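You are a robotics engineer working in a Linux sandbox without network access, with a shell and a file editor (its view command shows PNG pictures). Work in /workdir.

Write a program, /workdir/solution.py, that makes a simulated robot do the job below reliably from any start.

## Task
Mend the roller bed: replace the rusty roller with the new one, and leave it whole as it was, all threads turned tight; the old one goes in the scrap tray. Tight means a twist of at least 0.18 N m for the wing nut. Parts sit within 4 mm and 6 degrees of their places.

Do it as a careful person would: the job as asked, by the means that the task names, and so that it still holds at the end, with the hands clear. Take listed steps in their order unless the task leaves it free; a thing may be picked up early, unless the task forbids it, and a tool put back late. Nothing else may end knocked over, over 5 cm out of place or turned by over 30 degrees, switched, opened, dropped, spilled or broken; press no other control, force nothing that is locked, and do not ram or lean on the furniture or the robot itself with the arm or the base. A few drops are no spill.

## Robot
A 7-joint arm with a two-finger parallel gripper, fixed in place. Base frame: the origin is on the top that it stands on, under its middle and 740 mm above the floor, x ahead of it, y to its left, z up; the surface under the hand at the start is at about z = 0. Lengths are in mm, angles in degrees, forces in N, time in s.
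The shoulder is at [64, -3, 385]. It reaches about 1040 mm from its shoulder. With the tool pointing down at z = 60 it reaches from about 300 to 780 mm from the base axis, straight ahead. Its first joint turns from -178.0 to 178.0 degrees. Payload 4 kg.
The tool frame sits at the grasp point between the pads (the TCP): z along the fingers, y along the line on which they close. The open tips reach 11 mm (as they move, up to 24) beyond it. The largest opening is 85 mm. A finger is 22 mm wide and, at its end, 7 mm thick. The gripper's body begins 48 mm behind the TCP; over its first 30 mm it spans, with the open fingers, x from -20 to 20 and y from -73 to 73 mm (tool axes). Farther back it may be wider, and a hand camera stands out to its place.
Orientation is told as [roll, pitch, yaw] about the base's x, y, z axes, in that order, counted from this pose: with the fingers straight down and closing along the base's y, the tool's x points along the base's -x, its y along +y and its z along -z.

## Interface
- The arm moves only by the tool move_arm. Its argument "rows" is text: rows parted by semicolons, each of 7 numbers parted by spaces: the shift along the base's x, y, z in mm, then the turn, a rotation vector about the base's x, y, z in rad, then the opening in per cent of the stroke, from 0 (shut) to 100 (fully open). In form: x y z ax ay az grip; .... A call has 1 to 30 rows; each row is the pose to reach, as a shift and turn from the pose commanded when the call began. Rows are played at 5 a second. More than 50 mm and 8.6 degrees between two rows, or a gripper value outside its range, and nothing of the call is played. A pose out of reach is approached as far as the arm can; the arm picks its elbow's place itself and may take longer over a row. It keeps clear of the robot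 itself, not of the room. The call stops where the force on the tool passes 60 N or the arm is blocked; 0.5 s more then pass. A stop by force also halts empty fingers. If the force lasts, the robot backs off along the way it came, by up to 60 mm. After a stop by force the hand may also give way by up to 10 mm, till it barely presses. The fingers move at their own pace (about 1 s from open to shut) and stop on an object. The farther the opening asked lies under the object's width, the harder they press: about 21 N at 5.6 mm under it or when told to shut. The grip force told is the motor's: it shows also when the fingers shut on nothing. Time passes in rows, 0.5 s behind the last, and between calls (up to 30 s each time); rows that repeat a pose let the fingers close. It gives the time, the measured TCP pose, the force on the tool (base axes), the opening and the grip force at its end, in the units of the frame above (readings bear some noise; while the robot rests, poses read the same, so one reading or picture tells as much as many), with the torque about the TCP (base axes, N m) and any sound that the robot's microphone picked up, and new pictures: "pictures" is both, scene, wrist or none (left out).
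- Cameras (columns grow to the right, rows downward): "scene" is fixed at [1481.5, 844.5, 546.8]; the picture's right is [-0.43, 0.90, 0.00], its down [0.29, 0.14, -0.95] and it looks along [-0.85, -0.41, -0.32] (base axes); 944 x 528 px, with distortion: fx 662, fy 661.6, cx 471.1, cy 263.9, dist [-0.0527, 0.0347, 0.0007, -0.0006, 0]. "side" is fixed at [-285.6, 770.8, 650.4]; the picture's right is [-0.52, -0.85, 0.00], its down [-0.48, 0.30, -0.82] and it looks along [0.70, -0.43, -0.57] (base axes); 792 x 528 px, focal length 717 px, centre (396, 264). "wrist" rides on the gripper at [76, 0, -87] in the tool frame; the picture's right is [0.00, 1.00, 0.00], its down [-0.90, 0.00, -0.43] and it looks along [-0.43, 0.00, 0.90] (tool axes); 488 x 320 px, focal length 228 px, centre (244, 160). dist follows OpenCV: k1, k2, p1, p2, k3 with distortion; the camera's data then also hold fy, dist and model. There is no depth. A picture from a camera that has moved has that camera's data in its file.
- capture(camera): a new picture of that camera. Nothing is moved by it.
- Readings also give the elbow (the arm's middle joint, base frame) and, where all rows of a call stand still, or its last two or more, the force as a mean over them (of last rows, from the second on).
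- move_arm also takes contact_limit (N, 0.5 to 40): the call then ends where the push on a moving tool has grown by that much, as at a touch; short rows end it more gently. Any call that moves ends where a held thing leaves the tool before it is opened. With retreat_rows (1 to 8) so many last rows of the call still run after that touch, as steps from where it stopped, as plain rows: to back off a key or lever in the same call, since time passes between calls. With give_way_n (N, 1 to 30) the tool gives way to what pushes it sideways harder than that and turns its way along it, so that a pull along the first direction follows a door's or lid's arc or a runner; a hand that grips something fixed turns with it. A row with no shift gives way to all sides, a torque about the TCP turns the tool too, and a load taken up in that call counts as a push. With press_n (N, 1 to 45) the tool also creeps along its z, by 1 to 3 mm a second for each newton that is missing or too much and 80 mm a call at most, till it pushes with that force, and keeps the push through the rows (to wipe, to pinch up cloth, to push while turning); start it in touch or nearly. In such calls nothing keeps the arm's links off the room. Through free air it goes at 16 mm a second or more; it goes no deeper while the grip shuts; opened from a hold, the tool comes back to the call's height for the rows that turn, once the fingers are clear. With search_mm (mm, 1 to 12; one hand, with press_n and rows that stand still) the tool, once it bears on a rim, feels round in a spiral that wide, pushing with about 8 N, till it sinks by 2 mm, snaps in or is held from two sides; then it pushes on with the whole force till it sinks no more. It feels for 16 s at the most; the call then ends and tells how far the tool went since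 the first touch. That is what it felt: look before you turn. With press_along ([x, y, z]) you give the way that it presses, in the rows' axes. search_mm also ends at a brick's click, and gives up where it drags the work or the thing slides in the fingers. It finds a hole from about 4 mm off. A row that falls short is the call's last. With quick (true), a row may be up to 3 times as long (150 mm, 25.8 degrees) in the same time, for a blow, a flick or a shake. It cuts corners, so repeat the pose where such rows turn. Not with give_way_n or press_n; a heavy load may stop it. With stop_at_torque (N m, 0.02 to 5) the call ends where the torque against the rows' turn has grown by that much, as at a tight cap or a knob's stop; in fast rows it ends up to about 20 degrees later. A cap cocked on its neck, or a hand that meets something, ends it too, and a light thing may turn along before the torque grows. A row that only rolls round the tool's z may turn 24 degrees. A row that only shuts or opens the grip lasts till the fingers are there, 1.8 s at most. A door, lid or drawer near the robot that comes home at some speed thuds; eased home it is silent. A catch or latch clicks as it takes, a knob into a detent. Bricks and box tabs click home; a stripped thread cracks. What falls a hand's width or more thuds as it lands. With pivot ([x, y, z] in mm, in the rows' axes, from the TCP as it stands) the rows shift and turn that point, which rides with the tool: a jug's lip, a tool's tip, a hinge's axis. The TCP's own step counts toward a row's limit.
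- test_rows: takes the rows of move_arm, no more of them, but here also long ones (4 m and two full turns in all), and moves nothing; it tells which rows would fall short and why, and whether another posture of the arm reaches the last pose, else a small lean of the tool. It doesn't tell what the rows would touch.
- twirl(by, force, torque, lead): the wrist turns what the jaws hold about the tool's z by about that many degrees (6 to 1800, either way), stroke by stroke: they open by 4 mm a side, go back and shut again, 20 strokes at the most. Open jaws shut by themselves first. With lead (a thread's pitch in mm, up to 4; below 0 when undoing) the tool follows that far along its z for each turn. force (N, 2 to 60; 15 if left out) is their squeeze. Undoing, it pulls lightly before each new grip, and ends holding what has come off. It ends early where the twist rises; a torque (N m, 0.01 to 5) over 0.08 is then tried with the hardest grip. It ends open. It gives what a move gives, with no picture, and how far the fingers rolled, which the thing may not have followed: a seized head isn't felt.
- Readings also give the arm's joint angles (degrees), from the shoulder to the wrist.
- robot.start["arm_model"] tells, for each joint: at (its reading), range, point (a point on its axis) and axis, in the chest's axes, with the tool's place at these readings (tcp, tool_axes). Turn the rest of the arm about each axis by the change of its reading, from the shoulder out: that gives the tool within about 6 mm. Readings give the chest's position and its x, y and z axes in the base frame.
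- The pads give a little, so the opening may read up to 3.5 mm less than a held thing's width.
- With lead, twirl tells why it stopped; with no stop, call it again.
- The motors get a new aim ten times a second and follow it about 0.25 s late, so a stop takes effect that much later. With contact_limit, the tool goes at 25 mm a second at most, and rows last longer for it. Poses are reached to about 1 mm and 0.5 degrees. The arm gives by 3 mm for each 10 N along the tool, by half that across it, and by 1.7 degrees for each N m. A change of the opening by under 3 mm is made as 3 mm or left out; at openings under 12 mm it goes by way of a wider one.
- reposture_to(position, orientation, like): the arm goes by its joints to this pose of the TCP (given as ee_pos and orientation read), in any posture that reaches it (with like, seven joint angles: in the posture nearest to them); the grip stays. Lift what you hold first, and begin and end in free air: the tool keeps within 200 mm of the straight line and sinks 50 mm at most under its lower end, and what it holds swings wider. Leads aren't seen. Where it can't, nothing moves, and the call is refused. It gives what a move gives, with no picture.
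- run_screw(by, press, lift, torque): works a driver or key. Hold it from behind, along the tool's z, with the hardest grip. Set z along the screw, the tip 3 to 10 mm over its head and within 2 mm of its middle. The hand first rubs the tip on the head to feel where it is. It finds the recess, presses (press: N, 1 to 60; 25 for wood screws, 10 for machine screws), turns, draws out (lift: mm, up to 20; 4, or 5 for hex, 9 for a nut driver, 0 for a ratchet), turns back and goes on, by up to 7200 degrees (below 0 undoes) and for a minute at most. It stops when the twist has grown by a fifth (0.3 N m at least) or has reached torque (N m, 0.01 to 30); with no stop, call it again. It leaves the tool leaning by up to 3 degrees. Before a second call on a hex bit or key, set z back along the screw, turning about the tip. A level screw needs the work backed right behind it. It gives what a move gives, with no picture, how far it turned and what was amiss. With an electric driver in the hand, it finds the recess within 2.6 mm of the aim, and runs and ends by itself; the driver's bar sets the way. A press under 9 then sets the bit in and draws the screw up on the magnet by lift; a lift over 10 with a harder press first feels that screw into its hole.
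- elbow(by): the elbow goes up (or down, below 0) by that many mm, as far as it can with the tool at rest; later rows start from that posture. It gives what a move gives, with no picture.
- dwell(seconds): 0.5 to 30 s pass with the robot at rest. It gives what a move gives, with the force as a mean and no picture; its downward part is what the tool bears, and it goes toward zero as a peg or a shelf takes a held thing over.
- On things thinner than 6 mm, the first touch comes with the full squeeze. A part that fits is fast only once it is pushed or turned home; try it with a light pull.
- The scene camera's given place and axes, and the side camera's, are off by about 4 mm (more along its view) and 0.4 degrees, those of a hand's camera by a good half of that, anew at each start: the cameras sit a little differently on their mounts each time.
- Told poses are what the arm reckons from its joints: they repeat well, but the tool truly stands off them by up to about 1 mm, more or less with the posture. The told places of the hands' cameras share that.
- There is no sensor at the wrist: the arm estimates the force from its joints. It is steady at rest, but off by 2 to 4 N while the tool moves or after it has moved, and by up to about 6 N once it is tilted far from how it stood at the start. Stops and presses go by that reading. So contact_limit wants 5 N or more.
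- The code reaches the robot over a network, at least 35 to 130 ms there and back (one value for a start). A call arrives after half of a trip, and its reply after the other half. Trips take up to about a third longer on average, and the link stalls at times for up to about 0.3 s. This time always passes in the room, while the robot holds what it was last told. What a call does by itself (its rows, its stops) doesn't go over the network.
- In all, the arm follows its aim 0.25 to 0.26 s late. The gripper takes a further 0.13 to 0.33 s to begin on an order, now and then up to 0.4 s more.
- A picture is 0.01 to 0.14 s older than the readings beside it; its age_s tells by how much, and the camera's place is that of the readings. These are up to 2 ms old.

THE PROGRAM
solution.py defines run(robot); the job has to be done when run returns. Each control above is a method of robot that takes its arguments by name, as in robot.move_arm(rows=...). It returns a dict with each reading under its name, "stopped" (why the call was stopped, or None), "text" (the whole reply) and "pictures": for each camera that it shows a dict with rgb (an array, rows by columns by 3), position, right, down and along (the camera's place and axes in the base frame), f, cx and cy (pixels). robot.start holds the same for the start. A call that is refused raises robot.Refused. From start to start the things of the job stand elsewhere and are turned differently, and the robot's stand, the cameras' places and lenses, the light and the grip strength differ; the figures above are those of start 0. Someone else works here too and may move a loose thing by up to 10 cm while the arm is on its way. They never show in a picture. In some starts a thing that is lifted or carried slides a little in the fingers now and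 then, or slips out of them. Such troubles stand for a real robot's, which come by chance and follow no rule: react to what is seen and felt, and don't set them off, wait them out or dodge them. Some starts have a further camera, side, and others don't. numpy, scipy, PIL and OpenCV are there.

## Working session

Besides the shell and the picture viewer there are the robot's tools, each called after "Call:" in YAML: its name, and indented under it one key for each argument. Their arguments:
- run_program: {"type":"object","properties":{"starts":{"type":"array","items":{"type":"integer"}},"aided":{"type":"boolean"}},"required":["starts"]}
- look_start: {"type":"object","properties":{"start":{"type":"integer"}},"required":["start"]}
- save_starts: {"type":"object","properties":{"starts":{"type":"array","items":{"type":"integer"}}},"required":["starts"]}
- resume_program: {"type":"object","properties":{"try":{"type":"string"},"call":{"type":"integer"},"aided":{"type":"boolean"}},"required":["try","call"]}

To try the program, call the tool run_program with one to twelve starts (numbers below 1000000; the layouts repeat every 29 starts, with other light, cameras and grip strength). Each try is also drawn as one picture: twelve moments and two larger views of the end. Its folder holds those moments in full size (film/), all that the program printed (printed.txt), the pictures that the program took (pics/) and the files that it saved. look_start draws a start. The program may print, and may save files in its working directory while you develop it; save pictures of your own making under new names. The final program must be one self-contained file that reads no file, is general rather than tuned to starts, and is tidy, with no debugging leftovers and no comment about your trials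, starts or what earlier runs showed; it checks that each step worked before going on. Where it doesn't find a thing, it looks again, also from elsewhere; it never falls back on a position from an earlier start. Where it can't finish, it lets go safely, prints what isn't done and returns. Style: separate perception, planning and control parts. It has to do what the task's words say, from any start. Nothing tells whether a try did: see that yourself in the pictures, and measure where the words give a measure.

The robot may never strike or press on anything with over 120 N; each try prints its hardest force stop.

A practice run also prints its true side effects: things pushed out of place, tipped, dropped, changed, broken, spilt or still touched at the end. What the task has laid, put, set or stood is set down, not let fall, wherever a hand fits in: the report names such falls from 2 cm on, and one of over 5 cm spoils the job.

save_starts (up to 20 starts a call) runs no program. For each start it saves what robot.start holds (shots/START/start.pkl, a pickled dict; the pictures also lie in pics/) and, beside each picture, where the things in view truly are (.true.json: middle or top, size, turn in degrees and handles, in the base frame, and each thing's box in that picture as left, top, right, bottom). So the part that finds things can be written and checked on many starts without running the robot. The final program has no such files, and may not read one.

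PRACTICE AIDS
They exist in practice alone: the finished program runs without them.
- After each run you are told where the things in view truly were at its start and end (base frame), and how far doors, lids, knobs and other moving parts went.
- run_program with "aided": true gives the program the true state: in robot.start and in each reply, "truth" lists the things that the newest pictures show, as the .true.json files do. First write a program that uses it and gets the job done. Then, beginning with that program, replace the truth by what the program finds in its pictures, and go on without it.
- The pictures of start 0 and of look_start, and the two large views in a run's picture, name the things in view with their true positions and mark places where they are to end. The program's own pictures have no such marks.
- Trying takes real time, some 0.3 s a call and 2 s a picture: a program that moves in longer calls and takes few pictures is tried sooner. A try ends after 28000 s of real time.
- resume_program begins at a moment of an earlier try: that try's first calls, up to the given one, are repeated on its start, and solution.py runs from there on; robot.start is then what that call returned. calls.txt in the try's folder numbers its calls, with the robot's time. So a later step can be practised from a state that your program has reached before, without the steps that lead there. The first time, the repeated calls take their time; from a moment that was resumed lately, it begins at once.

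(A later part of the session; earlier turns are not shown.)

```bash
cd /workdir && cat src/11_fit.py src/12_find.py
```

```text
# ======================================================================================
# Perception: finding a shape and fitting its edges
# ======================================================================================

def climb(score, start, steps, rounds):
    """Improve a level pose (x, y, yaw) by ever finer searches around it."""
    best, steps = np.array(start, float), np.array(steps, float)
    around = grid(*[np.arange(-2, 3)] * 3)
    for _ in range(rounds):
        poses = best + around * steps
        values = score(poses) - 1e-6 * np.abs(around).sum(1)
        best, steps = poses[np.argmax(values)], steps / 2
    return best, float(values.max())


def spot(views, kind, centres, rest, count):
    """The poses near the given centres at which a thing's outline best fits the pictures.

    `rest` is the thing's pose over a level frame on the bench.
    """
    groups = [edges.moved(rest) for edges in kind.outline(np.array([0.0, 0.0, 1e5]))]
    points, outs = (np.concatenate(parts) for parts in zip(*[(edges.points, edges.outs) for edges in groups]))

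    def score(poses, step, most):
        some = np.unique(np.linspace(0, len(points) - 1, most).astype(int))
        inner, outer = (placed(poses, points[some] + way * step * outs[some]) for way in (-1, 1))
        total = 0.0
        for view in views:
            image, pixels = view.tone(groups[0].tone), view.project(inner)
            fall = read(image, pixels) - view.sample(image, outer)
            total += ((ramp(fall, 0.02, 0.15) - 0.35) * (read(view.cover, pixels) < inner[..., 2])).mean(1)
        return total

    grain = kind.grain
    steps = np.array([grain, grain, np.degrees(grain / kind.reach)])
    poses = with_yaws(centres, np.arange(0, 180 if kind.symmetric else 360, 1.5 * steps[2]))
    scores = np.concatenate([score(poses[i:i + 4000], grain, 32) for i in range(0, len(poses), 4000)])
    found = []
    while len(found) < count and scores.max() > 0:
        start = poses[np.argmax(scores)]
        scores[np.linalg.norm(poses[:, :2] - start[:2], axis=1) < 3 * grain] = 0
        start, _ = climb(lambda p: score(p, 0.6 * grain, 120), start, steps / 2, 2)
        found.append(climb(lambda p: score(p, 0.3 * grain, 120), start, steps / 4, 2)[0])
    return [Pose.flat(*pose) @ rest for pose in found]


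def match_edges(view, pose, edges, span):
    """For the edge points in sight: the points, where the picture's edge lies, its normal and its strength."""
    seen = edges.moved(pose)
    pixels = view.project(seen.points)
    run = view.project(seen.points + 0.5 * seen.runs) - pixels
    run /= np.linalg.norm(run, axis=1, keepdims=True) + 1e-9
    normal = run[:, ::-1] * (1, -1)
    normal *= np.sign(np.sum(normal * (view.project(seen.points + 0.5 * seen.outs) - pixels), 1))[:, None]
    keep = np.max([read(view.cover, pixels + k * normal) for k in (-2, 2)], 0) < seen.points[:, 2]
    pixels, run, normal = pixels[keep], run[keep], normal[keep]
    steps = np.arange(-span - 1, span + 1.1, 0.5)
    lines = pixels[:, None] + steps[:, None] * normal[:, None]
    profile = np.mean([read(view.tone(edges.tone), lines + k * run[:, None]) for k in (-0.7, 0, 0.7)], 0)
    fall, steps = profile[:, :-2] - profile[:, 2:], steps[1:-1]
    peak = 1 + np.argmax((fall * np.exp(-0.5 * (steps / span) ** 2))[:, 1:-1], 1)
    before, top, after = (fall[np.arange(len(peak)), peak + k] for k in (-1, 0, 1))
    offset = steps[peak] + np.clip(0.25 * (after - before) / np.maximum(2 * top - before - after, 1e-6), -0.5, 0.5)
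    return edges.points[keep], pixels + offset[:, None] * normal, normal, ramp(top, 0.015, 0.08)


def fit_edges(views, outline, pose, slack, spans=(8, 4, 2), mount_slack=None, fewest=2):
    """Refine a pose, and on request the camera mount that the views share, by the thing's edges.

    `outline(eye)` gives the thing's Edges; the slacks are the expected errors along and about each axis.
    Returns the pose and how well the pictures bear it out, from 0 to 1; -1 with under `fewest` Edges in sight.
    """
    scale = np.r_[slack, np.zeros(6) if mount_slack is None else mount_slack]
    free, state, mount = np.flatnonzero(scale), np.zeros(12), views[0].mount

    def apply(values):
        for view in views if mount_slack is not None else ():
            view.set_mount(mount + values[6:])
        return pose.nudged(values[:6])

    def misses(values):
        at = apply(values)
        return np.concatenate([np.sum((view.project(at(points)) - found) * normal, 1)
                               for view, (points, found, normal, _) in matches])

    for span in spans:
        at = apply(state)
        matches = [(view, match_edges(view, at, edges, span))
                   for view in views for edges in outline(at.local(view.camera.p)) if len(edges.points)]
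        matches = [(view, match) for view, match in matches if len(match[0]) >= 5]
        if len(matches) < fewest:
            return at, -1.0
        strength = np.concatenate([match[3] for _, match in matches])
        for tolerance in (span / 2, span / 4, span / 4):
            miss = misses(state)
            slopes = np.column_stack([(misses(state + 0.01 * np.eye(12)[i]) - miss) / 0.01 for i in free])
            weighted = slopes.T * strength / (1 + (miss / tolerance) ** 2) ** 2
            prior = scale[free] ** -2.0
            state[free] -= np.linalg.solve(weighted @ slopes + np.diag(prior), weighted @ miss + prior * state[free])
    borne_out = (np.abs(misses(state)) < 1.3) & (strength > 0.25)
    groups = np.split(borne_out, np.cumsum([len(match[0]) for _, match in matches])[:-1])
    return apply(state), float(np.mean([group.mean() for group in groups]))


# ======================================================================================
# Perception: the things of the job
# ======================================================================================

FAINT, SURE, CLEAR = 0.56, 0.68, 0.85     # qualities of a fit: worth a closer look, enough to go by, beyond doubt
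MOUNT_SLACK = (2.5, 2.5, 2.5, 0.3, 0.3, 0.3)


def spot_bed(views):
    """Rough poses that the whole bed may have, the likeliest first, from its bridge and guides."""
    bridge = grid([-9, 9], np.linspace(-80, 80, 9), [BRIDGE_TOP - 4])
    beside = grid([-45, 45], np.linspace(-60, 60, 4), [BRIDGE_TOP + 12])
    along = np.r_[np.linspace(-142, -40, 5), np.linspace(40, 142, 5)]
    guides = grid(along, [-RAIL_Y, RAIL_Y], [GUIDE_TOP - 3])
    outside = np.r_[grid(along, [-RAIL_Y - 30, RAIL_Y + 30], [GUIDE_TOP]),
                    grid([-170, 170], [-RAIL_Y, RAIL_Y], [GUIDE_TOP])]

    def score(view, poses):
        def share(name, points):
            return colour_share([view], name, placed(poses, points))
        return (share("yellow", bridge) + share("white", guides)
                - 0.3 * share("yellow", beside) - 0.5 * share("white", outside)) / 2

    found = []
    for view in views:
        for blob in blobs(view.colour("yellow") > 0.5, 60)[:4]:
            centre = view.on_plane(blob, BRIDGE_TOP - 5).mean(0)
            if 200 < np.hypot(*centre[:2]) < 1000:
                poses = with_yaws(disc(centre, 60, 12), np.arange(0, 180, 5))
                start = poses[np.argmax(score(view, poses))]
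                found.append(climb(lambda p: score(view, p), start, (6, 6, 2.5), 4))
    found.sort(key=lambda f: -f[1])
    return [Pose.flat(*pose) for pose, quality in found if quality > 0.45]


def find_bed(view):
    """The bed's pose in one view from above, or None."""
    for rough in spot_bed([view]):
        pose, quality = fit_edges([view], bed_outline, rough, (10, 10, 3, 0, 0, 5), spans=(8, 6, 4, 2))
        if quality > 0.5:
            return pose.at_height(0)
    return None


def calibrate(views, bed):
    """The bed's exact pose and the hand camera's mount, from views of the bed from several sides."""
    bed, quality = fit_edges(views, bed_outline, bed, (5, 5, 1, 0, 0, 2), mount_slack=MOUNT_SLACK)
    if quality < 0.55:
        raise Trouble("the bed does not look as it should")
    return bed, views[0].mount


def find_rusty_slot(views, bed):
    """Where along the bed the rusty roller lies."""
    tops = np.array([grid(x + np.array([-8, 0, 8]), np.linspace(-60, 60, 9), [SLOT_Z + 17]) for x in SLOTS_X])
    rust = colour_share(views, "rust", bed(tops))
    if rust.max() < 0.3:
        raise Trouble("no roller of the bed looks rusty")
    return SLOTS_X[int(np.argmax(rust))]


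def find_wings(view, seat):
    """The way in which the wings of a nut on its stud point."""
    yaws = np.arange(0.0, 180.0, 3.0)
    poses = with_yaws(seat.p[None], yaws)
    wings, beside = (placed(poses, grid([-17, -15, -13, 13, 15, 17], across, [seat.p[2] + NUT_SIZE[2] - 1]))
                     for across in ([-0.7, 0.7], [-5, 5]))
    image = -view.tone("yellow")
    contrast = np.abs(view.sample(image, wings).reshape(len(yaws), 6, 2).mean(2)
                      - view.sample(image, beside).reshape(len(yaws), 6, 2).mean(2)).mean(1)
    return float(yaws[np.argmax(contrast)])


@dataclass
class Sighting:
    """How a thing may lie, and how well the pictures bear that out."""
    quality: float
    kind: Kind
    pose: Pose


def lying_slack(kind):
    """How far off a thing that lies somewhere may be from a first guess."""
    return (8, 8, 6, 0, 2, 5) if kind.round else (8, 8, 0.5, 0, 0, 8)


def sightings(views, kind, centre, radius, rest=Pose(), slack=None, count=4):
    """How a thing may lie within a radius of a point, the likeliest first."""
    guesses = spot(views[:3], kind, disc(centre, radius, 1.25 * kind.grain), rest.raised(kind.lying_z), count)
    fits = [fit_edges(views, kind.outline, guess, slack or lying_slack(kind), (10, 6, 4, 2) if slack else (6, 4, 2))
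            for guess in guesses]
    return sorted((Sighting(quality, kind, pose) for pose, quality in fits), key=lambda seen: -seen.quality)


def search(views, kind, centre, radius, least=SURE):
    """The pose of a thing that stands on the bench within a radius of a point, or None."""
    return next((seen.pose for seen in sightings(views, kind, centre, radius) if seen.quality > least), None)


def has_its_colour(views, seen):
    """Whether a sighting has the colour of its kind. Steel has none of its own."""
    groups = seen.kind.outline(np.array([0.0, 0.0, 1e5]))
    if groups[0].tone not in ("white", "yellow", "rust"):
        return True
    points = seen.pose(np.concatenate([edges.points - 3 * edges.outs for edges in groups]))
    shares = np.concatenate([view.sample(view.colour(groups[0].tone), points)[view.sees(points)] for view in views])
    return shares.sum() >= 0.2 * len(shares)


def can_lie_so(seen, others):
    """Whether a sighting keeps out of the other things and, if it is a nut above the bench, has one of them under it."""
    afloat = seen.kind.small and seen.pose.p[2] > 10 and not others.hold(seen.pose(grid([-8, 0, 8], [-8, 0, 8], [-6, -12]))).any()
    return not afloat and others.hold(seen.pose(seen.kind.core)).mean() < 0.15


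def search_fallen(views, kind, centre, radius, others):
    """The likeliest Sighting, or None, of a part that may lie anyhow: upright or on its side, on the bench or on `others`."""
    if kind is NUT:
        rests, slack = [Pose((0, 0, z)) for z in (8, 54, 82, 112)], (8, 8, 5, 0, 0, 8)
    else:
        rests = [Pose((0, 0, z), turn("y", pitch)) for z, pitch in
                 ((0, 0), (30, 0), (60, 0), (25, -11), (25, 11), (45, -22), (45, 22), (65, -11), (65, 11))]
        slack = (10, 10, 15, 0 if kind.round else 6, 10, 8)
    best, most = None, 0.0
    for raised, guesses in enumerate([[()], [(rest, slack, 2) for rest in rests]]):
        for way, guess in itertools.product([kind] + TOPPLED.get(kind, []), guesses):
            for seen in sightings(views, way, centre, radius, *guess):
                merit = seen.quality - 0.06 * raised - 0.06 * (way is not kind and kind is not NUT)
                if merit > most and has_its_colour(views, seen) and can_lie_so(seen, others):
                    best, most = seen, merit
        if best and best.quality > CLEAR:
            break
    if best and not kind.round and best.pose.p[2] < 4 and best.pose.tilt < 8:
        level_pose = Pose.flat(*best.pose.p[:2], best.pose.yaw)
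        best.pose = fit_edges(views, best.kind.outline, level_pose, lying_slack(kind))[0]
    return best


def recheck(views, kind, pose):
    """The exact pose of a thing that should lie about here, or None if it is seen not to."""
    seen, quality = fit_edges(views, kind.outline, pose, lying_slack(kind), fewest=1)
    if quality > 0.6:
        return seen
    return pose if quality < 0 or (kind.small and quality > 0.25) else None


def find_in_hand(view, tool, kind, hold):
    """The pose of a held thing in the tool's frame, where it may have slid from `hold`; None if unclear.

    A nut is too small to show its height or tilt, so only its place and turn are fitted.
    """
    if kind is NUT:
        slack, starts = (3, 0.5, 0, 0, 0, 10), [hold.turned("z", wrap(hold.yaw, 180) + yaw) for yaw in (0, -22, 22)]
    else:
        slack = (5, 0.5, 3, 0, 4, 0.7)
        starts = [Pose((along, 0, down), turn("y", tilt)) @ hold
                  for tilt, along, down in itertools.product((0, -8, 8, -16, 16, -25, 25, -35, 35), (0, -5, 5, -10, 10), (0, 6))]
    best, most = None, SURE
    for start in starts:
        pose, quality = fit_edges([view], kind.outline, tool @ start, slack)
        if quality > most:
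            best, most = tool.inverse() @ pose, quality
        if most > CLEAR:
            break
    return best


class Bench:
    """A map of the bench top around the bed: how far it reaches and where it was seen bare."""

    CELL, REACH = 4.0, 560.0

    def __init__(self, views, bed):
        self.corner = bed.p[:2] - self.REACH
        offsets = np.arange(0, 2 * self.REACH, self.CELL)
        points = grid(self.corner[0] + offsets, self.corner[1] + offsets, [0]).reshape(len(offsets), -1, 3)
        points = points.transpose(1, 0, 2)
        bare = np.zeros(points.shape[:2], bool)
        guides = bed(grid([-110, -80, -50, 50, 80, 110], [-RAIL_Y, RAIL_Y], [GUIDE_TOP]))
        for view in views:
            if view.sees(guides).sum() >= 3:
                white = np.median(view.sample(view.rgb, guides[view.sees(guides)]), 0)
                red, green, blue = np.moveaxis(view.sample(cv2.blur(view.rgb, (3, 3)), points) / white + 0.01, -1, 0)
                warmth = np.log(red / blue)
                bare |= view.sees(points) & (warmth > 0.14) & (warmth < 0.65) & (red > green) & (red > 0.08) & (red < 0.7)
        self.bare = ndimage.binary_closing(ndimage.binary_opening(bare, iterations=2), iterations=2)
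        patches = blobs(self.bare, 300)
        if not patches:
            raise Trouble("no free bench is in sight")
        self.top = np.zeros(bare.shape, np.uint8)
        cv2.fillConvexPoly(self.top, cv2.convexHull(np.concatenate(patches).astype(np.int32)), 1)
        self.edge = self.distance_map(self.top)

    def cells(self, points):
        return (points[..., :2] - self.corner) / self.CELL

    def at(self, values, points):
        """What a map holds under points."""
        return read(values.astype(np.float32), self.cells(points))

    def distance_map(self, inside):
        """For each cell, how far it lies within a region."""
        return (ndimage.distance_transform_edt(np.pad(inside, 1))[1:-1, 1:-1] - 0.5) * self.CELL

    def room_map(self, boxes):
        """For each cell, how far it lies from the boxes, seen from above."""
        free = np.ones(self.top.shape, np.uint8)
        for box in boxes:
            cv2.fillConvexPoly(free, cv2.convexHull(np.round(self.cells(box.points())).astype(np.int32)), 0)
        return self.distance_map(free)
```

```bash
cd /workdir && sed -n 1,300p src/20_plan.py
```

```text
# ======================================================================================
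# Planning: reach, room and paths
# ======================================================================================

TOOL_DOWN = np.diag([-1.0, 1.0, -1.0])
SHOULDER, UPPER_ARM, FOREARM, WRIST_TO_TCP = np.array([60.0, 0.0, 385.0]), 420.0, 314.0, 309.5
EASY_REACH, MOST_REACH, MOST_WRIST_ANGLE, MOST_LEAN = 700.0, 722.0, 135.0, 64.0
FAR_OUT = 730.0         # beyond this the arm brakes badly on its way down
HOVER, HIGH_UP = 45.0, 370.0
MOST_OFF_MIDDLE = 55.0  # a part that is held farther from its middle swings down in the fingers


def bearing(point):
    return float(np.degrees(np.arctan2(point[1] - SHOULDER[1], point[0] - SHOULDER[0])))


def hand_down(point, heading):
    """The tool pointing down, with its camera side toward `heading`."""
    return Pose(point, turn("z", heading + 180) @ TOOL_DOWN)


def wrist_angle(tool):
    """About how far the last joint stands from the middle of its range."""
    return wrap(tool.yaw - bearing(tool.p))


def wrist_place(tool):
    """Where the wrist is as seen from the shoulder, and how near the robot's body lets it come there."""
    wrist = tool.backed(WRIST_TO_TCP).p
    return wrist - SHOULDER, float(np.interp(bearing(wrist), (45, 115, 150, 180), (262, 330, 330, 300)))


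def wrist_joints(tool):
    """How the wrist stands while the elbow is up: its roll, its bend and the turn of the hand."""
    wrist = wrist_place(tool)[0]
    reach = np.linalg.norm(wrist)
    fold = np.arccos(np.clip((reach ** 2 + FOREARM ** 2 - UPPER_ARM ** 2) / (2 * reach * FOREARM), -1, 1))
    slope = np.degrees(np.arctan2(np.hypot(*wrist[:2]), -wrist[2]) - fold)
    R = (turn("z", bearing(wrist + SHOULDER)) @ turn("y", -slope) @ hand_down(wrist, 0).R).T @ tool.R
    return np.degrees([np.arctan2(R[1, 2], -R[0, 2]), np.arccos(np.clip(R[2, 2], -1, 1)), np.arctan2(R[2, 1], R[2, 0])])


def straightened(tool):
    """The hand brought upright by the shortest turn."""
    axis = np.cross(tool.R[:, 2], (0, 0, -1))
    return tool.swung(tool.p, Rotation.from_rotvec(axis / np.sinc(1 - tool.tilt / 180)).as_matrix())


def strain(tool):
    """How hard a pose is for the arm: 0 if easy, infinite if it is out of reach."""
    wrist, least = wrist_place(tool)
    reach, out, angle = np.linalg.norm(wrist), np.hypot(*wrist[:2]), abs(wrist_angle(tool))
    if out < least or reach > MOST_REACH or angle > MOST_WRIST_ANGLE:
        return np.inf
    return 0.5 * max(0.0, reach - EASY_REACH) + 0.3 * max(0.0, least + 30 - out) + 0.5 * max(0.0, angle - 100)


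def leans(tool):
    """Whether the hand leans so far that the arm, left to itself, would drop its elbow."""
    return tool.tilt < 160


def may_flip_wrist(tool):
    """Low near the base the wrist passes through its straight position; with the elbow aside it comes out flipped."""
    return np.hypot(*wrist_place(tool)[0][:2]) < 440 and tool.p[2] < 200


def within_reach(tool):
    """A pose, shifted in or out as far as the arm needs."""
    wrist, least = wrist_place(tool)
    out = np.hypot(*wrist[:2])
    wanted = np.clip(out, least - 5, np.sqrt(max((MOST_REACH + 5) ** 2 - wrist[2] ** 2, least ** 2)))
    return tool.shifted(wrist * (1, 1, 0) * (wanted / out - 1))


SIGHT_LINE = Solids([Box((-3, -3, 15), (3, 3, 115), Pose((0, 0, 12), turn("y", 142)))])     # from the pads to the camera
FOREARM_ROOM = Solids([Box.standing(170, 170, 100)])                                        # over the wrist


class World:
    """What is known of the work place."""

    def __init__(self):
        self.bed = self.bench = None
        self.fixed, self.things, self.blocked = list(STAND_BOXES), [], []

    def boxes(self, *without):
        return self.fixed + [box for thing in self.things if thing not in without for box in thing.boxes]

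    def leeway(self, points):
        """How far points lie within the strip along the bed that the wrist keeps to. Tall things may stand behind the bench."""
        return 340 - np.abs(self.bed.local(points)[..., 1])

    def obstacles(self, *without):
        """All that the hand has to keep clear of, the bench top included."""
        return Solids(self.boxes(*without) + [Box.standing(4000, 4000, 0, foot=-100)])

    def room_map(self, boxes):
        """For each cell of the bench, how far it lies from the boxes and from the bed as a whole."""
        return self.bench.room_map(boxes + moved([Box.standing(GUIDE_SIZE[0], 2 * RAIL_Y, RAIL_TOP)], self.bed))

    def hazard_map(self, thing):
        """For each cell, the cost of carrying a thing a mm over it: least over bare bench far from its edge."""
        over_others, bounce = (8.0, 70.0) if thing.kind.small else (2.0, 130.0)
        return 1 + over_others * (self.room_map(self.boxes(thing)) < 20) + 8 * ramp(self.bench.edge, bounce, 20)


def line(start, end, step=30.0):
    """Poses along a straight move."""
    count = int(max(1, np.ceil(start.distance(end) / step), np.ceil(start.angle(end) / 7)))
    return [start.toward(end, k / count) for k in range(1, count + 1)]


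def arc(start, end, step=30.0, bulge=0.0):
    """Poses along a move around the shoulder that turns the wrist the way its range allows."""
    swing = wrap(bearing(end.p) - bearing(start.p))
    spin = swing + wrist_angle(end) - wrist_angle(start)

    def swung(pose, around, about):
        return Pose(SHOULDER + turn("z", around) @ (pose.p - SHOULDER), turn("z", about) @ pose.R)

    rest = swung(end, -swing, -spin)
    radius = max(np.linalg.norm((pose.p - SHOULDER)[:2]) for pose in (start, end))
    length = np.hypot(start.distance(rest), np.radians(swing) * radius) + 2.5 * abs(bulge)
    count = int(max(1, np.ceil(length / step), np.ceil((abs(spin) + start.angle(rest)) / 7)))
    aside = bulge * np.cross((0, 0, 1), end.p - start.p) / max(start.distance(end), 100)
    return [within_reach(swung(start.toward(rest, t), swing * t, spin * t).shifted(aside * np.sin(np.pi * t)))
            for t in np.arange(1, count + 1) / count]


def sweep(start, end, step, bulge):
    """An arc; made with the hand upright if the leaning hand would bring the wrist near straight, where it flips."""
    poses = arc(start, end, step, bulge)
    if leans(start) or leans(end):
        bends = [wrist_joints(pose)[1] for pose in [start] + poses]
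        if min(bends) < min(30, bends[0], bends[-1]) - 3:
            first, last = straightened(start), straightened(end)
            poses = line(start, first) + arc(first, last, step, bulge) + line(last, end)
    return [within_reach(pose) for pose in poses]


def cheapest(options, *tests):
    """Of (cost, option) pairs, the one whose cost is least when the tests have added theirs; (inf, None) if none will do.

    The tests are dear, so each is put only to the option that is the cheapest so far.
    """
    queue = [(cost, index, 0) for index, (cost, _) in enumerate(options)]
    heapq.heapify(queue)
    while queue and queue[0][0] < np.inf:
        cost, index, passed = queue[0]
        if passed == len(tests):
            return cost, options[index][1]
        heapq.heapreplace(queue, (cost + tests[passed](options[index][1]), index, passed + 1))
    return np.inf, None


def tightness(gap, least, easy):
    """The cost of a gap: 0 from `easy` on, infinite below `least`."""
    return np.inf if gap < least else 4.0 * max(0.0, easy - gap)


def plan_route(world, held, start, end, riding):
    """The legs of a low and free way from one pose to another: up, across and down; short ones if the hand leans far."""
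    riding, obstacles, low = Solids(riding), world.obstacles(held), max(start.p[2], end.p[2])
    wanted = np.clip(min(riding.gap(start, obstacles), riding.gap(end, obstacles)) - 0.5, 4, 10)

    def across(height, bulge, step):
        return sweep(start.at_height(height), end.at_height(height), step, bulge)

    def extra(way):
        poses = [within_reach(start.at_height(way[0]))] + across(*way, 12)
        return 10 * tightness(min(riding.gap(pose, obstacles) for pose in poses), 0, wanted)

    detours = {bulge: 0.5 * abs(bulge) for bulge in (0, -25, 25, -50, 50, -100, 100)}
    if held:
        hazard = world.hazard_map(held)
        for bulge in detours:
            points = np.array([pose.p for pose in [start.at_height(low)] + across(low, bulge, 12)])
            detours[bulge] += 0.3 * world.bench.at(hazard, points[1:]) @ np.linalg.norm(np.diff(points, axis=0), axis=1)
    _, way = cheapest([(rise + cost, (low + rise, bulge)) for rise in range(0, max(int(440 - low), 1), 10)
                       for bulge, cost in detours.items()], extra)
    if way is None:
        raise Blocked("there is no free way for the hand")
    top_start, top_end = start.at_height(way[0]), end.at_height(way[0])
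    down = line(top_end, end, 30 if np.linalg.norm((end.p - SHOULDER)[:2]) < FAR_OUT else 6)
    legs = [(start, top_start, line(start, top_start)), (top_start, top_end, across(*way, 30)), (top_end, end, down)]
    legs = [[within_reach(pose) for pose in poses] for begin, finish, poses in legs if not begin.near(finish, 0.2, 0.1)]
    if min(start.tilt, end.tilt) < 135:
        legs = [leg[i:i + 4] for leg in legs for i in range(0, len(leg), 4)]
    return legs


def free_height(world, thing, pose):
    """How far over a pose a thing is free of all else, such as a stud that runs through it."""
    body, obstacles = Solids(thing.kind.boxes), world.obstacles(thing)
    return next((height for height in np.arange(35.0, 140.0, 2.0) if body.gap(pose.raised(height), obstacles) > 5), HOVER)


def open_above(body, pose, obstacles):
    """Whether a body can come straight down to a pose."""
    return all(body.gap(pose.raised(height), obstacles) > 3 for height in (20, 45, 70, 95, 130))


def under_stand(kind, pose):
    """Whether a thing would catch under the plate of the robot's stand on its way up."""
    return Solids(kind.boxes).gap(pose.at_height(70), Solids(STAND_BOXES)) < 0


def plan_look(point, distance, heading, riding, obstacles):
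    """A pose from which the hand camera sees a point, with the hand as near in line with `heading` as may be."""
    options, riding = [], Solids(riding)
    outward = turn("z", bearing(point))
    for spin, lean, more in itertools.product(range(-180, 180, 30), (0, -12, 12, -24, -36), (0, 40, 80, 130, 200)):
        axes = outward @ turn("y", lean) @ outward.T @ hand_down(point, heading + spin).R
        tool = Pose(point, axes).backed(distance + more)
        options.append((0.2 * abs(wrap(spin, 180)) + 0.02 * abs(wrist_angle(tool)) + 2 * abs(lean) + 0.5 * more + strain(tool), tool))
    return cheapest(options, lambda tool: tightness(riding.gap(tool, obstacles), 12, 12))[1]


# ======================================================================================
# Planning: grips and places
# ======================================================================================

@dataclass
class Grip:
    """A way to take a thing: its pose, turned as its symmetry allows, and its pose in the tool's frame."""
    pose: Pose
    hold: Pose
    opening: float

    @property
    def tool(self):
        return self.pose @ self.hold.inverse()


def usual_hold(kind, flip=0, along=0.0, higher=0.0, pitch=0.0):
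    """A thing's pose in the tool's frame; `flip` is 180 for the hand the other way round."""
    x, y, z = np.add(kind.grip, (along, 0, higher))
    return hand_down((-x if flip and kind.symmetric else x, y, z), flip).turned("y", pitch).inverse()


def leaning_holds(kind):
    """(cost, hold) for a toppled nut, with its wing tips in the lower corners of the pads.

    The hand leans one way to take it, and ends leaning the other way when the nut is to stand.
    It can lean less far to its camera's side.
    """
    holds = []
    for cost, flip, way, last_lean in ((0, 180, 1, 42), (40, 0, -1, 55)):
        tool = hand_down((0, 0, 0), flip).turned("y", way * (kind.standing.tilt - release_tilt(kind) - last_lean))
        corner = np.array([-11.0 * way, 0, tip_reach(kind.width)])
        shift = -tool(corner + (3.5 * way, 0, -3.3))[0], 0, -tool(corner)[2]
        holds.append((cost, tool.shifted(shift).inverse()))
    return holds


def release_tilt(kind):
    """The tilt at which a toppled part is let go to stand up. A nut that is upside down gets only to its side in one go."""
    return max(30.0, kind.standing.tilt - 90)


def usual_opening(kind):
    return kind.width + (14 if kind.round else 18)


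def rolled(kind, pose):
    """(cost, pose) for the poses of a thing that differ only by a roller's turn about its axis."""
    return [(1.5 * abs(roll), pose.turned("x", roll)) for roll in (range(-39, 40, 3) if kind.round else [0])]


def alike(kind, pose):
    """(cost, pose) for the poses in which a thing looks the same. Bars keep their way round if they can."""
    flips = [(0, pose)] + [(250 if kind in (GUIDE, BRIDGE) else 10, pose.turned("z", 180))] * kind.symmetric
    return [(cost + more, other) for cost, flipped in flips for more, other in rolled(kind, flipped)]


def unrolled(pose):
    """A frame turned upright about its x."""
    return pose.turned("x", -np.degrees(np.arctan2(pose.R[2, 1], pose.R[2, 2])))


def level(kind, pose):
    """A thing's pose, without a roller's turn about its axis."""
    return unrolled(pose) if kind.round else pose


def hand_cost(tool, opening, obstacles):
    """The cost of bringing the open hand to a pose along its axis. Its boxes are generous, so at a pinch they may touch."""
    hand = Solids(hand_boxes(opening))
    room = min(hand.gap(tool.backed(back), obstacles) + 0.1 * back for back in (0, 15, 30, HOVER))
    return tightness(room, -2.5, 5.0) + 100 * max(0.0, 1.0 - room)


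def leaning_cost(world, tool, obstacles):
    """The cost of leaning the hand far: for the room that the forearm needs and for the ranges of the wrist's joints."""
    wrist = tool.backed(WRIST_TO_TCP).p
    joints = np.unwrap([wrist_joints(at) for at in line(straightened(tool).raised(HOVER), tool)], period=360, axis=0)
    return (tightness(FOREARM_ROOM.gap(Pose(wrist), obstacles), 0, 30) + tightness(world.leeway(wrist), 0, 60)
```

```bash
cd /workdir && sed -n 300,570p src/20_plan.py; cat src/30_control.py
```

```text
    return (tightness(FOREARM_ROOM.gap(Pose(wrist), obstacles), 0, 30) + tightness(world.leeway(wrist), 0, 60)
            + tightness(joints[:, 1].min(), 12, 30) + tightness(185 - np.abs(joints).max(), 0, 35))


def taking_cost(world, kind, tool, opening, obstacles):
    """The cost of a tool pose for taking a thing, but for the arm's strain."""
    cost = hand_cost(tool, opening, obstacles)
    return cost + (leaning_cost(world, tool, obstacles) if cost < np.inf and tool.tilt < 150 and not kind.round else 0)


def usual_holds(kind, shifts):
    """(cost, hold) for the ways to hold a thing with the hand about upright."""
    return [(1.5 * abs(askew) + abs(along) * (1 if kind.round else 4) + higher * (2 if kind.round else 20) + 2.5 * abs(pitch),
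             usual_hold(kind, flip, along, higher, pitch).turned("z", askew))
            for flip, askew, along, higher, pitch in itertools.product(
                (0, 180), (0, -15, 15, -30, 30) if kind is NUT else (0,), shifts,
                (0, 5) if kind.round else (0, 2.5), (0, -10, 10, -20, 20))]


def plan_grip(world, thing, onward):
    """The best free grip of a thing, or None. `onward(hold)` is the cost of what is to follow."""
    kind, obstacles, options, later = thing.kind, world.obstacles(thing), [], {}
    holds = usual_holds(kind, (0,) if thing.seated else kind.shifts) + (leaning_holds(kind) if kind.upright is NUT else [])
    for cost, hold in holds:
        for more, pose in rolled(kind, thing.pose):
            tool = pose @ hold.inverse()
            more += strain(tool) + strain(tool.backed(HOVER)) + 250 * sum(tool.distance(other) < 24 for other in thing.tried)
            options += [(cost + more + 2 * less, Grip(pose, hold, usual_opening(kind) - less)) for less in (0, 4, 8)]

    def extra(grip):
        cost = taking_cost(world, kind, grip.tool, grip.opening, obstacles) + 60 * (SIGHT_LINE.gap(grip.tool, obstacles) < 0)
        if cost < np.inf and grip.hold not in later:
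            later[grip.hold] = min(400.0, onward(grip.hold))
        return cost + later.get(grip.hold, 0.0)

    return cheapest(options, extra)[1]


def plan_setting(world, thing, hold, goal):
    """The cost and the pose, alike to `goal`, in which a held thing is best set down."""
    obstacles, tool = world.obstacles(thing), hold.inverse()
    options = [(cost + strain(pose @ tool) + strain((pose @ tool).raised(70)), pose) for cost, pose in alike(thing.kind, goal)]
    return cheapest(options, lambda pose: hand_cost(pose @ tool, thing.kind.width + 10, obstacles))


def free_places(world, thing, kind, near, boxes, step, yaws):
    """(cost, level pose) for the places on the bench that have room for a thing and a short, safe way to them."""
    bench, room, hazard = world.bench, world.room_map(boxes), world.hazard_map(thing)
    centres = disc(world.bed.p, bench.REACH - 40, step)
    centres = centres[(bench.at(room, centres) > 15) & (bench.at(bench.edge, centres) > 20)]
    ways = near.p + (centres - near.p)[:, None] * np.linspace(0, 1, 24)[:, None]
    far = np.linalg.norm((centres - near.p)[:, :2], axis=1) * bench.at(hazard, ways).mean(1)
    far += STUD_TOP * bench.at(hazard, centres) + 2 * np.maximum(0, 80 - world.leeway(centres))
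    poses = with_yaws(centres, near.yaw + yaws)
    half = np.max([box.points().max(0) for box in kind.boxes], 0)
    spine = placed(poses, grid(np.linspace(-1, 1, 13) * (half[0] - half[1] / 2), [0], [0]))
    spare_room, spare_edge = (bench.at(distances, spine).min(1) - half[1] for distances in (room, bench.edge))
    bare = bench.at(bench.bare, spine).mean(1)
    costs = (np.add.outer(far, 0.6 * np.abs(yaws)).ravel()
             + 10 * np.maximum(0, 32 - spare_room) + 4 * np.maximum(0, 50 - spare_edge) + 400 * (1 - bare))
    fit = (spare_room > 7) & (spare_edge > 12) & (bare > 0.6)
    return [(cost, (*row, kind.lying_z)) for cost, row in zip(costs[fit], poses[fit])]


def places_on_bed(world, kind, near):
    """(cost, level pose) for a side guide that lies across the outer rollers, or the bridge across the guides."""
    poses = [Pose.flat(end * x, 0, 90, GUIDE_TOP) for x in range(45, 116, 10) for end in (-1, 1) if kind is BRIDGE]
    for first, last, shift in grid(range(-60, 61, 15), range(-60, 61, 15), range(-32, 33, 16)) if kind is GUIDE else ():
        yaw = np.degrees(np.arctan2(last - first, SLOTS_X[-1] - SLOTS_X[0]))
        poses.append(Pose.flat(0, (first + last) / 2, yaw, SLOT_Z + ROLLER_RADIUS) @ Pose((shift, 0, 0)))
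    poses = [(300 + 2 * abs(wrap(pose.yaw, 90)), world.bed @ pose.turned("z", flip)) for pose in poses for flip in (0, 180)]
    return [(cost + pose.distance(near), (*pose.p[:2], pose.yaw, pose.p[2])) for cost, pose in poses]


def retaking_cost(world, kind, pose, obstacles, holds=None):
    """The cost of taking a thing from a pose in one of some holds; by default with the hand upright."""
    tools = [(cost, pose @ hold.inverse()) for cost, hold in holds or [(0, usual_hold(kind, flip)) for flip in (0, 180)]]
    return cheapest([(cost + strain(tool) + strain(tool.raised(90)), tool) for cost, tool in tools],
                    lambda tool: taking_cost(world, kind, tool, usual_opening(kind) - 4, obstacles))[0]


def awkward_frame(thing):
    """However a thing is rolled: an upright frame in its middle, and its corners in that frame."""
    corners = thing.pose(thing.kind.boxes[0].points())
    frame = Pose(corners.mean(0), unrolled(thing.pose).R)
    return frame, frame.local(corners)


def plan_any_grip(world, thing):
    """A Grip from above, or None, for a thing that offers none of the usual ones. The thing may turn as the fingers shut."""
    kind, obstacles, (frame, corners), grips = thing.kind, world.obstacles(thing), awkward_frame(thing), []
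    top = corners[:, 2].max()
    heights = np.maximum(top + np.array((-9, -3) if kind.round else (-2, 4, 11)), NUT.grip[2] - frame.p[2])
    shifts = (0, -4, 4, -8, 8) if kind.small else np.linspace(-0.65, 0.65, 13) * kind.reach
    for yaw, along, height, pitch, roll in itertools.product(
            range(0, 360, 15 if kind.small else 180), shifts, set(heights), (0, -12, 12, -24, 24), (0, -12, 12)):
        tool = hand_down(turn("z", yaw) @ (along, 0, height), yaw).turned("y", pitch).turned("x", roll)
        width, tool = kind.width if kind.round else np.ptp(tool.local(corners)[:, 1]), frame @ tool
        cost = 40 * abs(along) / kind.reach + 3 * (height - heights.min()) + abs(pitch) + 3 * abs(roll) + strain(tool)
        cost += 60 * (abs(along) > MOST_OFF_MIDDLE) + 250 * sum(tool.distance(other) < 24 for other in thing.tried)
        grips += [(cost + 3 * less, Grip(thing.pose, tool.inverse() @ thing.pose, width + 12 - less)) for less in (0, 7)]
    return cheapest(grips, lambda grip: hand_cost(grip.tool, grip.opening, obstacles))[1]


def can_lift(thing, grip):
    return abs(thing.pose.local(grip.tool.p)[0]) < MOST_OFF_MIDDLE and not under_stand(thing.kind, thing.pose)


def plan_freeing(world, thing, grip):
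    """The tool's pose, or None, for leaving a thing in the open. If it cannot be lifted, it is to be drawn there."""
    kind, obstacles, (frame, corners) = thing.kind, world.obstacles(thing), awkward_frame(thing)
    tool = (frame.inverse() @ grip.tool).raised(-corners[:, 2].min() - kind.lying_z)
    riding, start = Solids(hand_boxes(grip.opening) + moved(kind.boxes, grip.hold)), grip.tool.raised(3)
    least = min(riding.gap(start, obstacles), 2) - 0.5

    def place_cost(place):
        pose = Pose.flat(*place)
        if strain(pose @ tool) == np.inf or under_stand(kind, pose):
            return np.inf
        return hand_cost(pose @ tool, grip.opening, obstacles) + 2 * retaking_cost(world, kind, pose, obstacles)

    def way_cost(place):
        way = [] if can_lift(thing, grip) else line(start, (Pose.flat(*place) @ tool).raised(3), 8)
        return np.inf if any(riding.gap(at, obstacles) < least for at in way) else 0.0

    yaws = np.arange(-90, 91, 30 if kind.small else 10)
    _, place = cheapest(free_places(world, thing, kind, frame, world.boxes(thing) + world.blocked, 8, yaws), place_cost, way_cost)
    return place and Pose.flat(*place) @ tool


def plan_parking(world, thing, near, holds):
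    """The cost and the place on the bench, or None, where a thing in one of the holds is best set down.

    It leaves room for the others and for the hand at each of them.
    """
    kind, others = thing.kind, [other for other in world.things if other is not thing]
    waiting = [box for other in others if other.parking for box in moved(other.kind.boxes, other.parking)]
    hands = Solids([box for other in others if other.kind.width for pose in (other.pose, other.parking) if pose
                    for box in moved(finger_boxes(usual_opening(other.kind)), pose @ usual_hold(other.kind).inverse())])
    boxes = world.boxes(*([] if thing.seated else [thing])) + waiting + world.blocked
    obstacles, on_the_way = Solids(boxes), world.obstacles(*[other for other in world.things if other.seated], thing)
    body, hand = Solids(kind.boxes), Solids(hand_boxes(usual_opening(kind)))
    ridings = {hold: Solids(hand_boxes(kind.width) + moved(kind.boxes, hold)) for _, hold in holds}

    def tool_at(place, hold):
        return Pose.flat(*place) @ hold.inverse()

    @functools.lru_cache(maxsize=None)
    def must_climb(x, y, yaw, hold):
        way = arc(near.at_height(STUD_TOP + 10) @ hold.inverse(), tool_at((x, y, yaw, STUD_TOP + 10), hold), 40)
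        return any(ridings[hold].gap(at, on_the_way) < 5 for at in way)

    @functools.lru_cache(maxsize=None)
    def body_cost(place):
        pose = Pose.flat(*place)
        if body.gap(pose, hands) < 5 or not open_above(body, pose, obstacles):
            return np.inf
        return 2 * retaking_cost(world, kind, pose, obstacles, kind.small and leaning_holds(kind)) if kind.upright else 0.0

    def reach_cost(option):
        tool = tool_at(*option)
        return 2 * strain(tool) if strain(tool.raised(130)) < np.inf else np.inf

    def way_cost(option):
        (x, y, yaw, _), hold = option
        return 500 * (thing.seated and must_climb(x // 24 * 24 + 12, y // 24 * 24 + 12, yaw // 15 * 15 + 7.5, hold))

    def room_cost(option):
        tool = tool_at(*option)
        return 2 * tightness(min(hand.gap(at, obstacles) for at in (tool, tool.raised(HOVER))), 6, 20)

    step, yaws = (8, np.arange(-120, 121, 30 if kind is NUT else 7.5)) if thing.seated else (16, np.arange(-180, 180, 15))
    options = [(cost + more, (place, hold))
               for cost, place in free_places(world, thing, kind, near, boxes, step, yaws) for more, hold in holds]
    cost, best = cheapest(options, reach_cost, way_cost, room_cost, lambda option: body_cost(option[0]))
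    return cost, best and Pose.flat(*best[0])


def plan_waiting(world, bars, nuts):
    """Choose where the parts that are to come off the bed will wait; the long ones first, in the order that suits all best."""
    @functools.lru_cache(maxsize=None)
    def choose(order):
        """The cost and the places if the things choose in this order."""
        if not order:
            return 0.0, {}
        thing, (total, places) = order[-1], choose(order[:-1])
        for other in bars + nuts:
            other.parking = places.get(other)
        holds = [(8 * abs(pitch), usual_hold(thing.kind, flip, pitch=pitch)) for flip in (0, 180) for pitch in (0, -20, 20)]
        holds = [(cost + strain(thing.pose @ hold.inverse()), hold) for cost, hold in holds]
        cost, place = plan_parking(world, thing, thing.pose, [pair for pair in holds if pair[0] < np.inf])
        return total + cost, {**places, thing: place}

    _, order = cheapest([(choose(order)[0], order) for order in itertools.permutations(bars)],
                        lambda order: choose(order + tuple(nuts))[0] - choose(order)[0])
    if order is None:
        raise Trouble("there is no room on the bench for the parts")
    for thing, place in choose(order + tuple(nuts))[1].items():
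        thing.parking = place


def tipping_hold(kind, hold):
    """For a toppled part in the hand: where it will stand, in the tool's frame, if let go well past its tipping point."""
    down = unit(-kind.standing.R[2] * (1, 1, 0))
    spin = Rotation.from_rotvec(np.radians(release_tilt(kind)) * np.cross((0, 0, 1), down)).as_matrix()
    return hold @ kind.standing @ Pose().swung(kind.upright.boxes[0].high[1] * down, spin).inverse()


def tipping_drop(kind, hold):
    """How far over the bench a toppled part still is when the leaning hand gets down to it."""
    hand = moved(hand_boxes(kind.width), tipping_hold(kind, hold).inverse())
    return max(0.0, -min(box.points()[:, 2].min() for box in hand))


def tipping_cost(kind, hold):
    """Infinite if a toppled part cannot be stood up in this hold."""
    if tipping_hold(kind, hold).tilt < 180 - MOST_LEAN:
        return np.inf
    return tightness(-tipping_drop(kind, hold), -8 if kind.small else -2, 0)


def drawn_back(tool):
    """A leaning hand, moved level away from what it held."""
    return tool.shifted(-30 * tool.R[:, 2] * (1, 1, 0))


def plan_tipping(world, thing, hold):
    """Where a toppled part in this hold is to stand up, and the tool's pose for that; None if there is no room."""
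    kind, upright, boxes = thing.kind, thing.kind.upright, world.boxes(thing) + world.blocked
    near, obstacles = thing.pose @ kind.standing, Solids(boxes)
    body, hand = Solids(upright.boxes), Solids(hand_boxes(kind.width + 7))
    height = max(1.5, tipping_drop(kind, hold)) if kind.small else 0.0
    tools = [Pose.flat(0, 0, flip, height) @ tipping_hold(kind, hold.turned("z", flip)).inverse()
             for flip in (0, 180)[:1 + kind.symmetric]]

    def extra(option):
        pose = Pose.flat(*option[0])
        tool, over = pose @ option[1], 10.0 * (pose.p[2] > 0)
        cost = strain(tool) + strain(drawn_back(tool)) + strain(drawn_back(tool).raised(110))
        if cost == np.inf or body.gap(pose.raised(over), obstacles) < 7 or not open_above(body, pose, obstacles):
            return np.inf
        cost += tightness(min(hand.gap(at.raised(up), obstacles) for at in (tool, drawn_back(tool)) for up in (over, HOVER)), 6, 20)
        if cost < np.inf:
            cost += leaning_cost(world, drawn_back(tool), obstacles)
        return cost + (retaking_cost(world, upright, pose, obstacles) if cost < np.inf else 0)

    places = free_places(world, thing, upright, near, boxes, 12, np.arange(-180, 180, 10)) + places_on_bed(world, upright, near)
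    _, best = cheapest([(cost, (row, tool)) for cost, row in places for tool in tools], extra)
    return best and (Pose.flat(*best[0]), Pose.flat(*best[0]) @ best[1])


def plan_scrapping(world, roller, hold, tray):
    """The cost and the pose in which a held roller is let go in the tray, as low as the leaning hand allows."""
    hand, body, tool = Solids(hand_boxes(roller.kind.width + 8)), Solids(ROLLER_BOXES), hold.inverse()
    obstacles, around, walls = world.obstacles(roller), Solids(world.boxes(roller, tray)), Solids(tray.boxes[:4])
    options = []
    for along, across, yaw in itertools.product((0, -8, 8, -16, 16, -22, 22), range(-32, 33, 8), (0, -10, 10)):
        goal = tray.pose @ Pose.flat(along, across, yaw, TRAY_FLOOR + ROLLER_RADIUS)
        cost = abs(along) + 0.5 * abs(across) + 2 * abs(yaw) + tightness(body.gap(goal, walls), 2.5, 12)
        if cost < np.inf and open_above(body, goal, around):
            options += [(cost + more + strain(pose @ tool) + strain((pose @ tool).raised(HOVER)), pose)
                        for more, pose in alike(roller.kind, goal)]
    options = [(cost + 4 * lift, pose.raised(lift)) for cost, pose in options if cost < np.inf for lift in range(0, 18, 2)]
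    return cheapest(options, lambda pose: tightness(hand.gap(pose @ tool, obstacles), 1.5, 3))


# ======================================================================================
# Control
# ======================================================================================

def tool_pose(reading):
    R = Rotation.from_euler("xyz", reading["orientation"], degrees=True).as_matrix()
    return Pose(reading["ee_pos"], R @ TOOL_DOWN)


class Arm:
    """Moves the tool to poses in the base frame. `pose` is where it is, `aim` where it was told to be."""

    STROKE, MOST_ROWS = 85.0, 30
    STILL = (np.zeros(3), np.zeros(3))

    def __init__(self, robot):
        self.robot, self.mount = robot, np.zeros(6)
        self.note(robot.start)
        self.aim, self.samples = self.pose, 1
        self.opening = min(self.width, self.STROKE)

    def note(self, reading):
        self.reading, self.pose, self.joints = reading, tool_pose(reading), reading["joint angles"]
        self.width, self.lift, self.twist = reading["gripper_width"], reading["force"][2], reading["wrist_torque"][2]

    def call(self, control, **arguments):
        try:
            self.note(control(**arguments))
        except self.robot.Refused as refusal:
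            raise Blocked(f"the robot refused a move ({refusal})") from refusal

    def play(self, steps, **options):
        """One call; steps are (shift, rotation vector) from the aim. True if the last one was reached."""
        grip = float(np.clip(100 * self.opening / self.STROKE, 0, 100))
        rows = ";".join(" ".join(f"{v:.4f}" for v in (*shift, *spin, grip)) for shift, spin in steps)
        self.call(self.robot.move_arm, rows=rows, **options)
        shift, spin = steps[-1]
        goal = Pose(self.aim.p + shift, Rotation.from_rotvec(spin).as_matrix() @ self.aim.R)
        stopped = self.reading["stopped"] or ""
        arrived = not stopped and goal.near(self.pose, 10, 5)
        if "row's line" in stopped and np.any(shift):
            goal = self.aim.toward(goal, np.dot(self.pose.p - self.aim.p, shift) / np.dot(shift, shift))
            known = goal.near(self.pose, 3, 3)
        else:
            known = arrived and "out of reach" not in self.reading["text"]
        self.aim, self.samples = (goal, self.samples) if known else (self.pose, 1)
        return arrived

    def settle(self):
        """After a move through free air: let the measured pose correct what is known of the aim."""
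        self.samples = min(self.samples + 1, 6)
        self.aim = self.aim.toward(self.pose, 1 / self.samples)

    def follow(self, poses, **options):
        """Pass through closely spaced poses. True if the last one was reached."""
        poses = list(poses)
        while poses:
            steps = []
            while poses and len(steps) < self.MOST_ROWS and (not steps or self.aim.angle(poses[0]) < 170):
                pose = poses.pop(0)
                steps.append((pose.p - self.aim.p, Rotation.from_matrix(pose.R @ self.aim.R.T).as_rotvec()))
            if not self.play(steps, **options):
                return False
        return True

    def move(self, target):
        return self.follow(line(self.aim, target))

    def rise_to(self, height):
        """Go up if the tool is lower than this. True if it is about that high then."""
        if self.aim.p[2] < height - 5:
            self.move(within_reach(self.aim.at_height(height)))
        return self.aim.p[2] > height - 20

    def feel(self, target, force):
        """Move straight and slowly, stopping at a push of this force. True if the target was reached."""
        return self.follow(line(self.aim, target), contact_limit=force)

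    def roll(self, degrees, rise=0.0, step=20.0, **options):
        """Turn the upright tool about its axis, anticlockwise from above. True if it got all the way."""
        count = int(np.ceil(abs(degrees) / step))
        return self.play([(np.array([0, 0, rise * t]), np.array([0, 0, np.radians(degrees * t)]))
                          for t in np.arange(1, count + 1) / count], **options)

    def seek_hole(self, force, spread):
        """Press down and feel round in a spiral till what is held sinks in."""
        self.play([self.STILL] * 2, press_n=force, search_mm=spread)
        self.aim, self.samples = self.pose, 0

    def raise_elbow(self, within):
        """Bring the elbow within some degrees of the upright plane through the shoulder and the wrist."""
        for _ in range(4):
            if abs(self.joints[2]) > within:
                self.call(self.robot.elbow, by=100)

    def unwind(self):
        """Turn the upright hand to the middle of its range and bring the elbow up."""
        if abs(self.joints[6]) > 100:
            self.roll(-self.joints[6])
        self.raise_elbow(35)

    @property
    def wrist_flipped(self):
        return self.joints[5] < 0

    def reposture(self, tool):
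        """Go by the joints to an upright pose of the tool, in the usual posture. The hand may swing out on the way."""
        orientation = Rotation.from_matrix(tool.R @ TOOL_DOWN.T).as_euler("xyz", degrees=True)
        like = [bearing(tool.p), 20, 0, 100, 0, 60, wrist_angle(tool)]
        self.call(self.robot.reposture_to, position=tool.p.tolist(), orientation=orientation.tolist(), like=like)
        self.aim, self.samples = self.pose, 1

    def set_opening(self, opening):
        """Drive the fingers to an opening and wait till they rest; returns their width."""
        self.opening = opening
        for _ in range(3):
            before = self.width
            self.play([self.STILL])
            if abs(self.width - opening) < 3.5 or abs(self.width - before) < 0.3 or (opening == 0 and self.gripping):
                break
        return self.width

    @property
    def gripping(self):
        return self.reading["grip_force"] > 12

    def look(self):
        """What the hand camera sees past the fingers."""
        self.play([self.STILL], pictures="wrist")
        return View(self.reading["pictures"]["wrist"], self.mount).behind(moved(finger_boxes(self.width), self.pose), wholly=True)

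    def fixed_views(self):
        """New pictures of the cameras in the room."""
        return [View(self.robot.capture(camera=name)["pictures"][name]) for name in self.robot.start["pictures"] if name != "wrist"]
```

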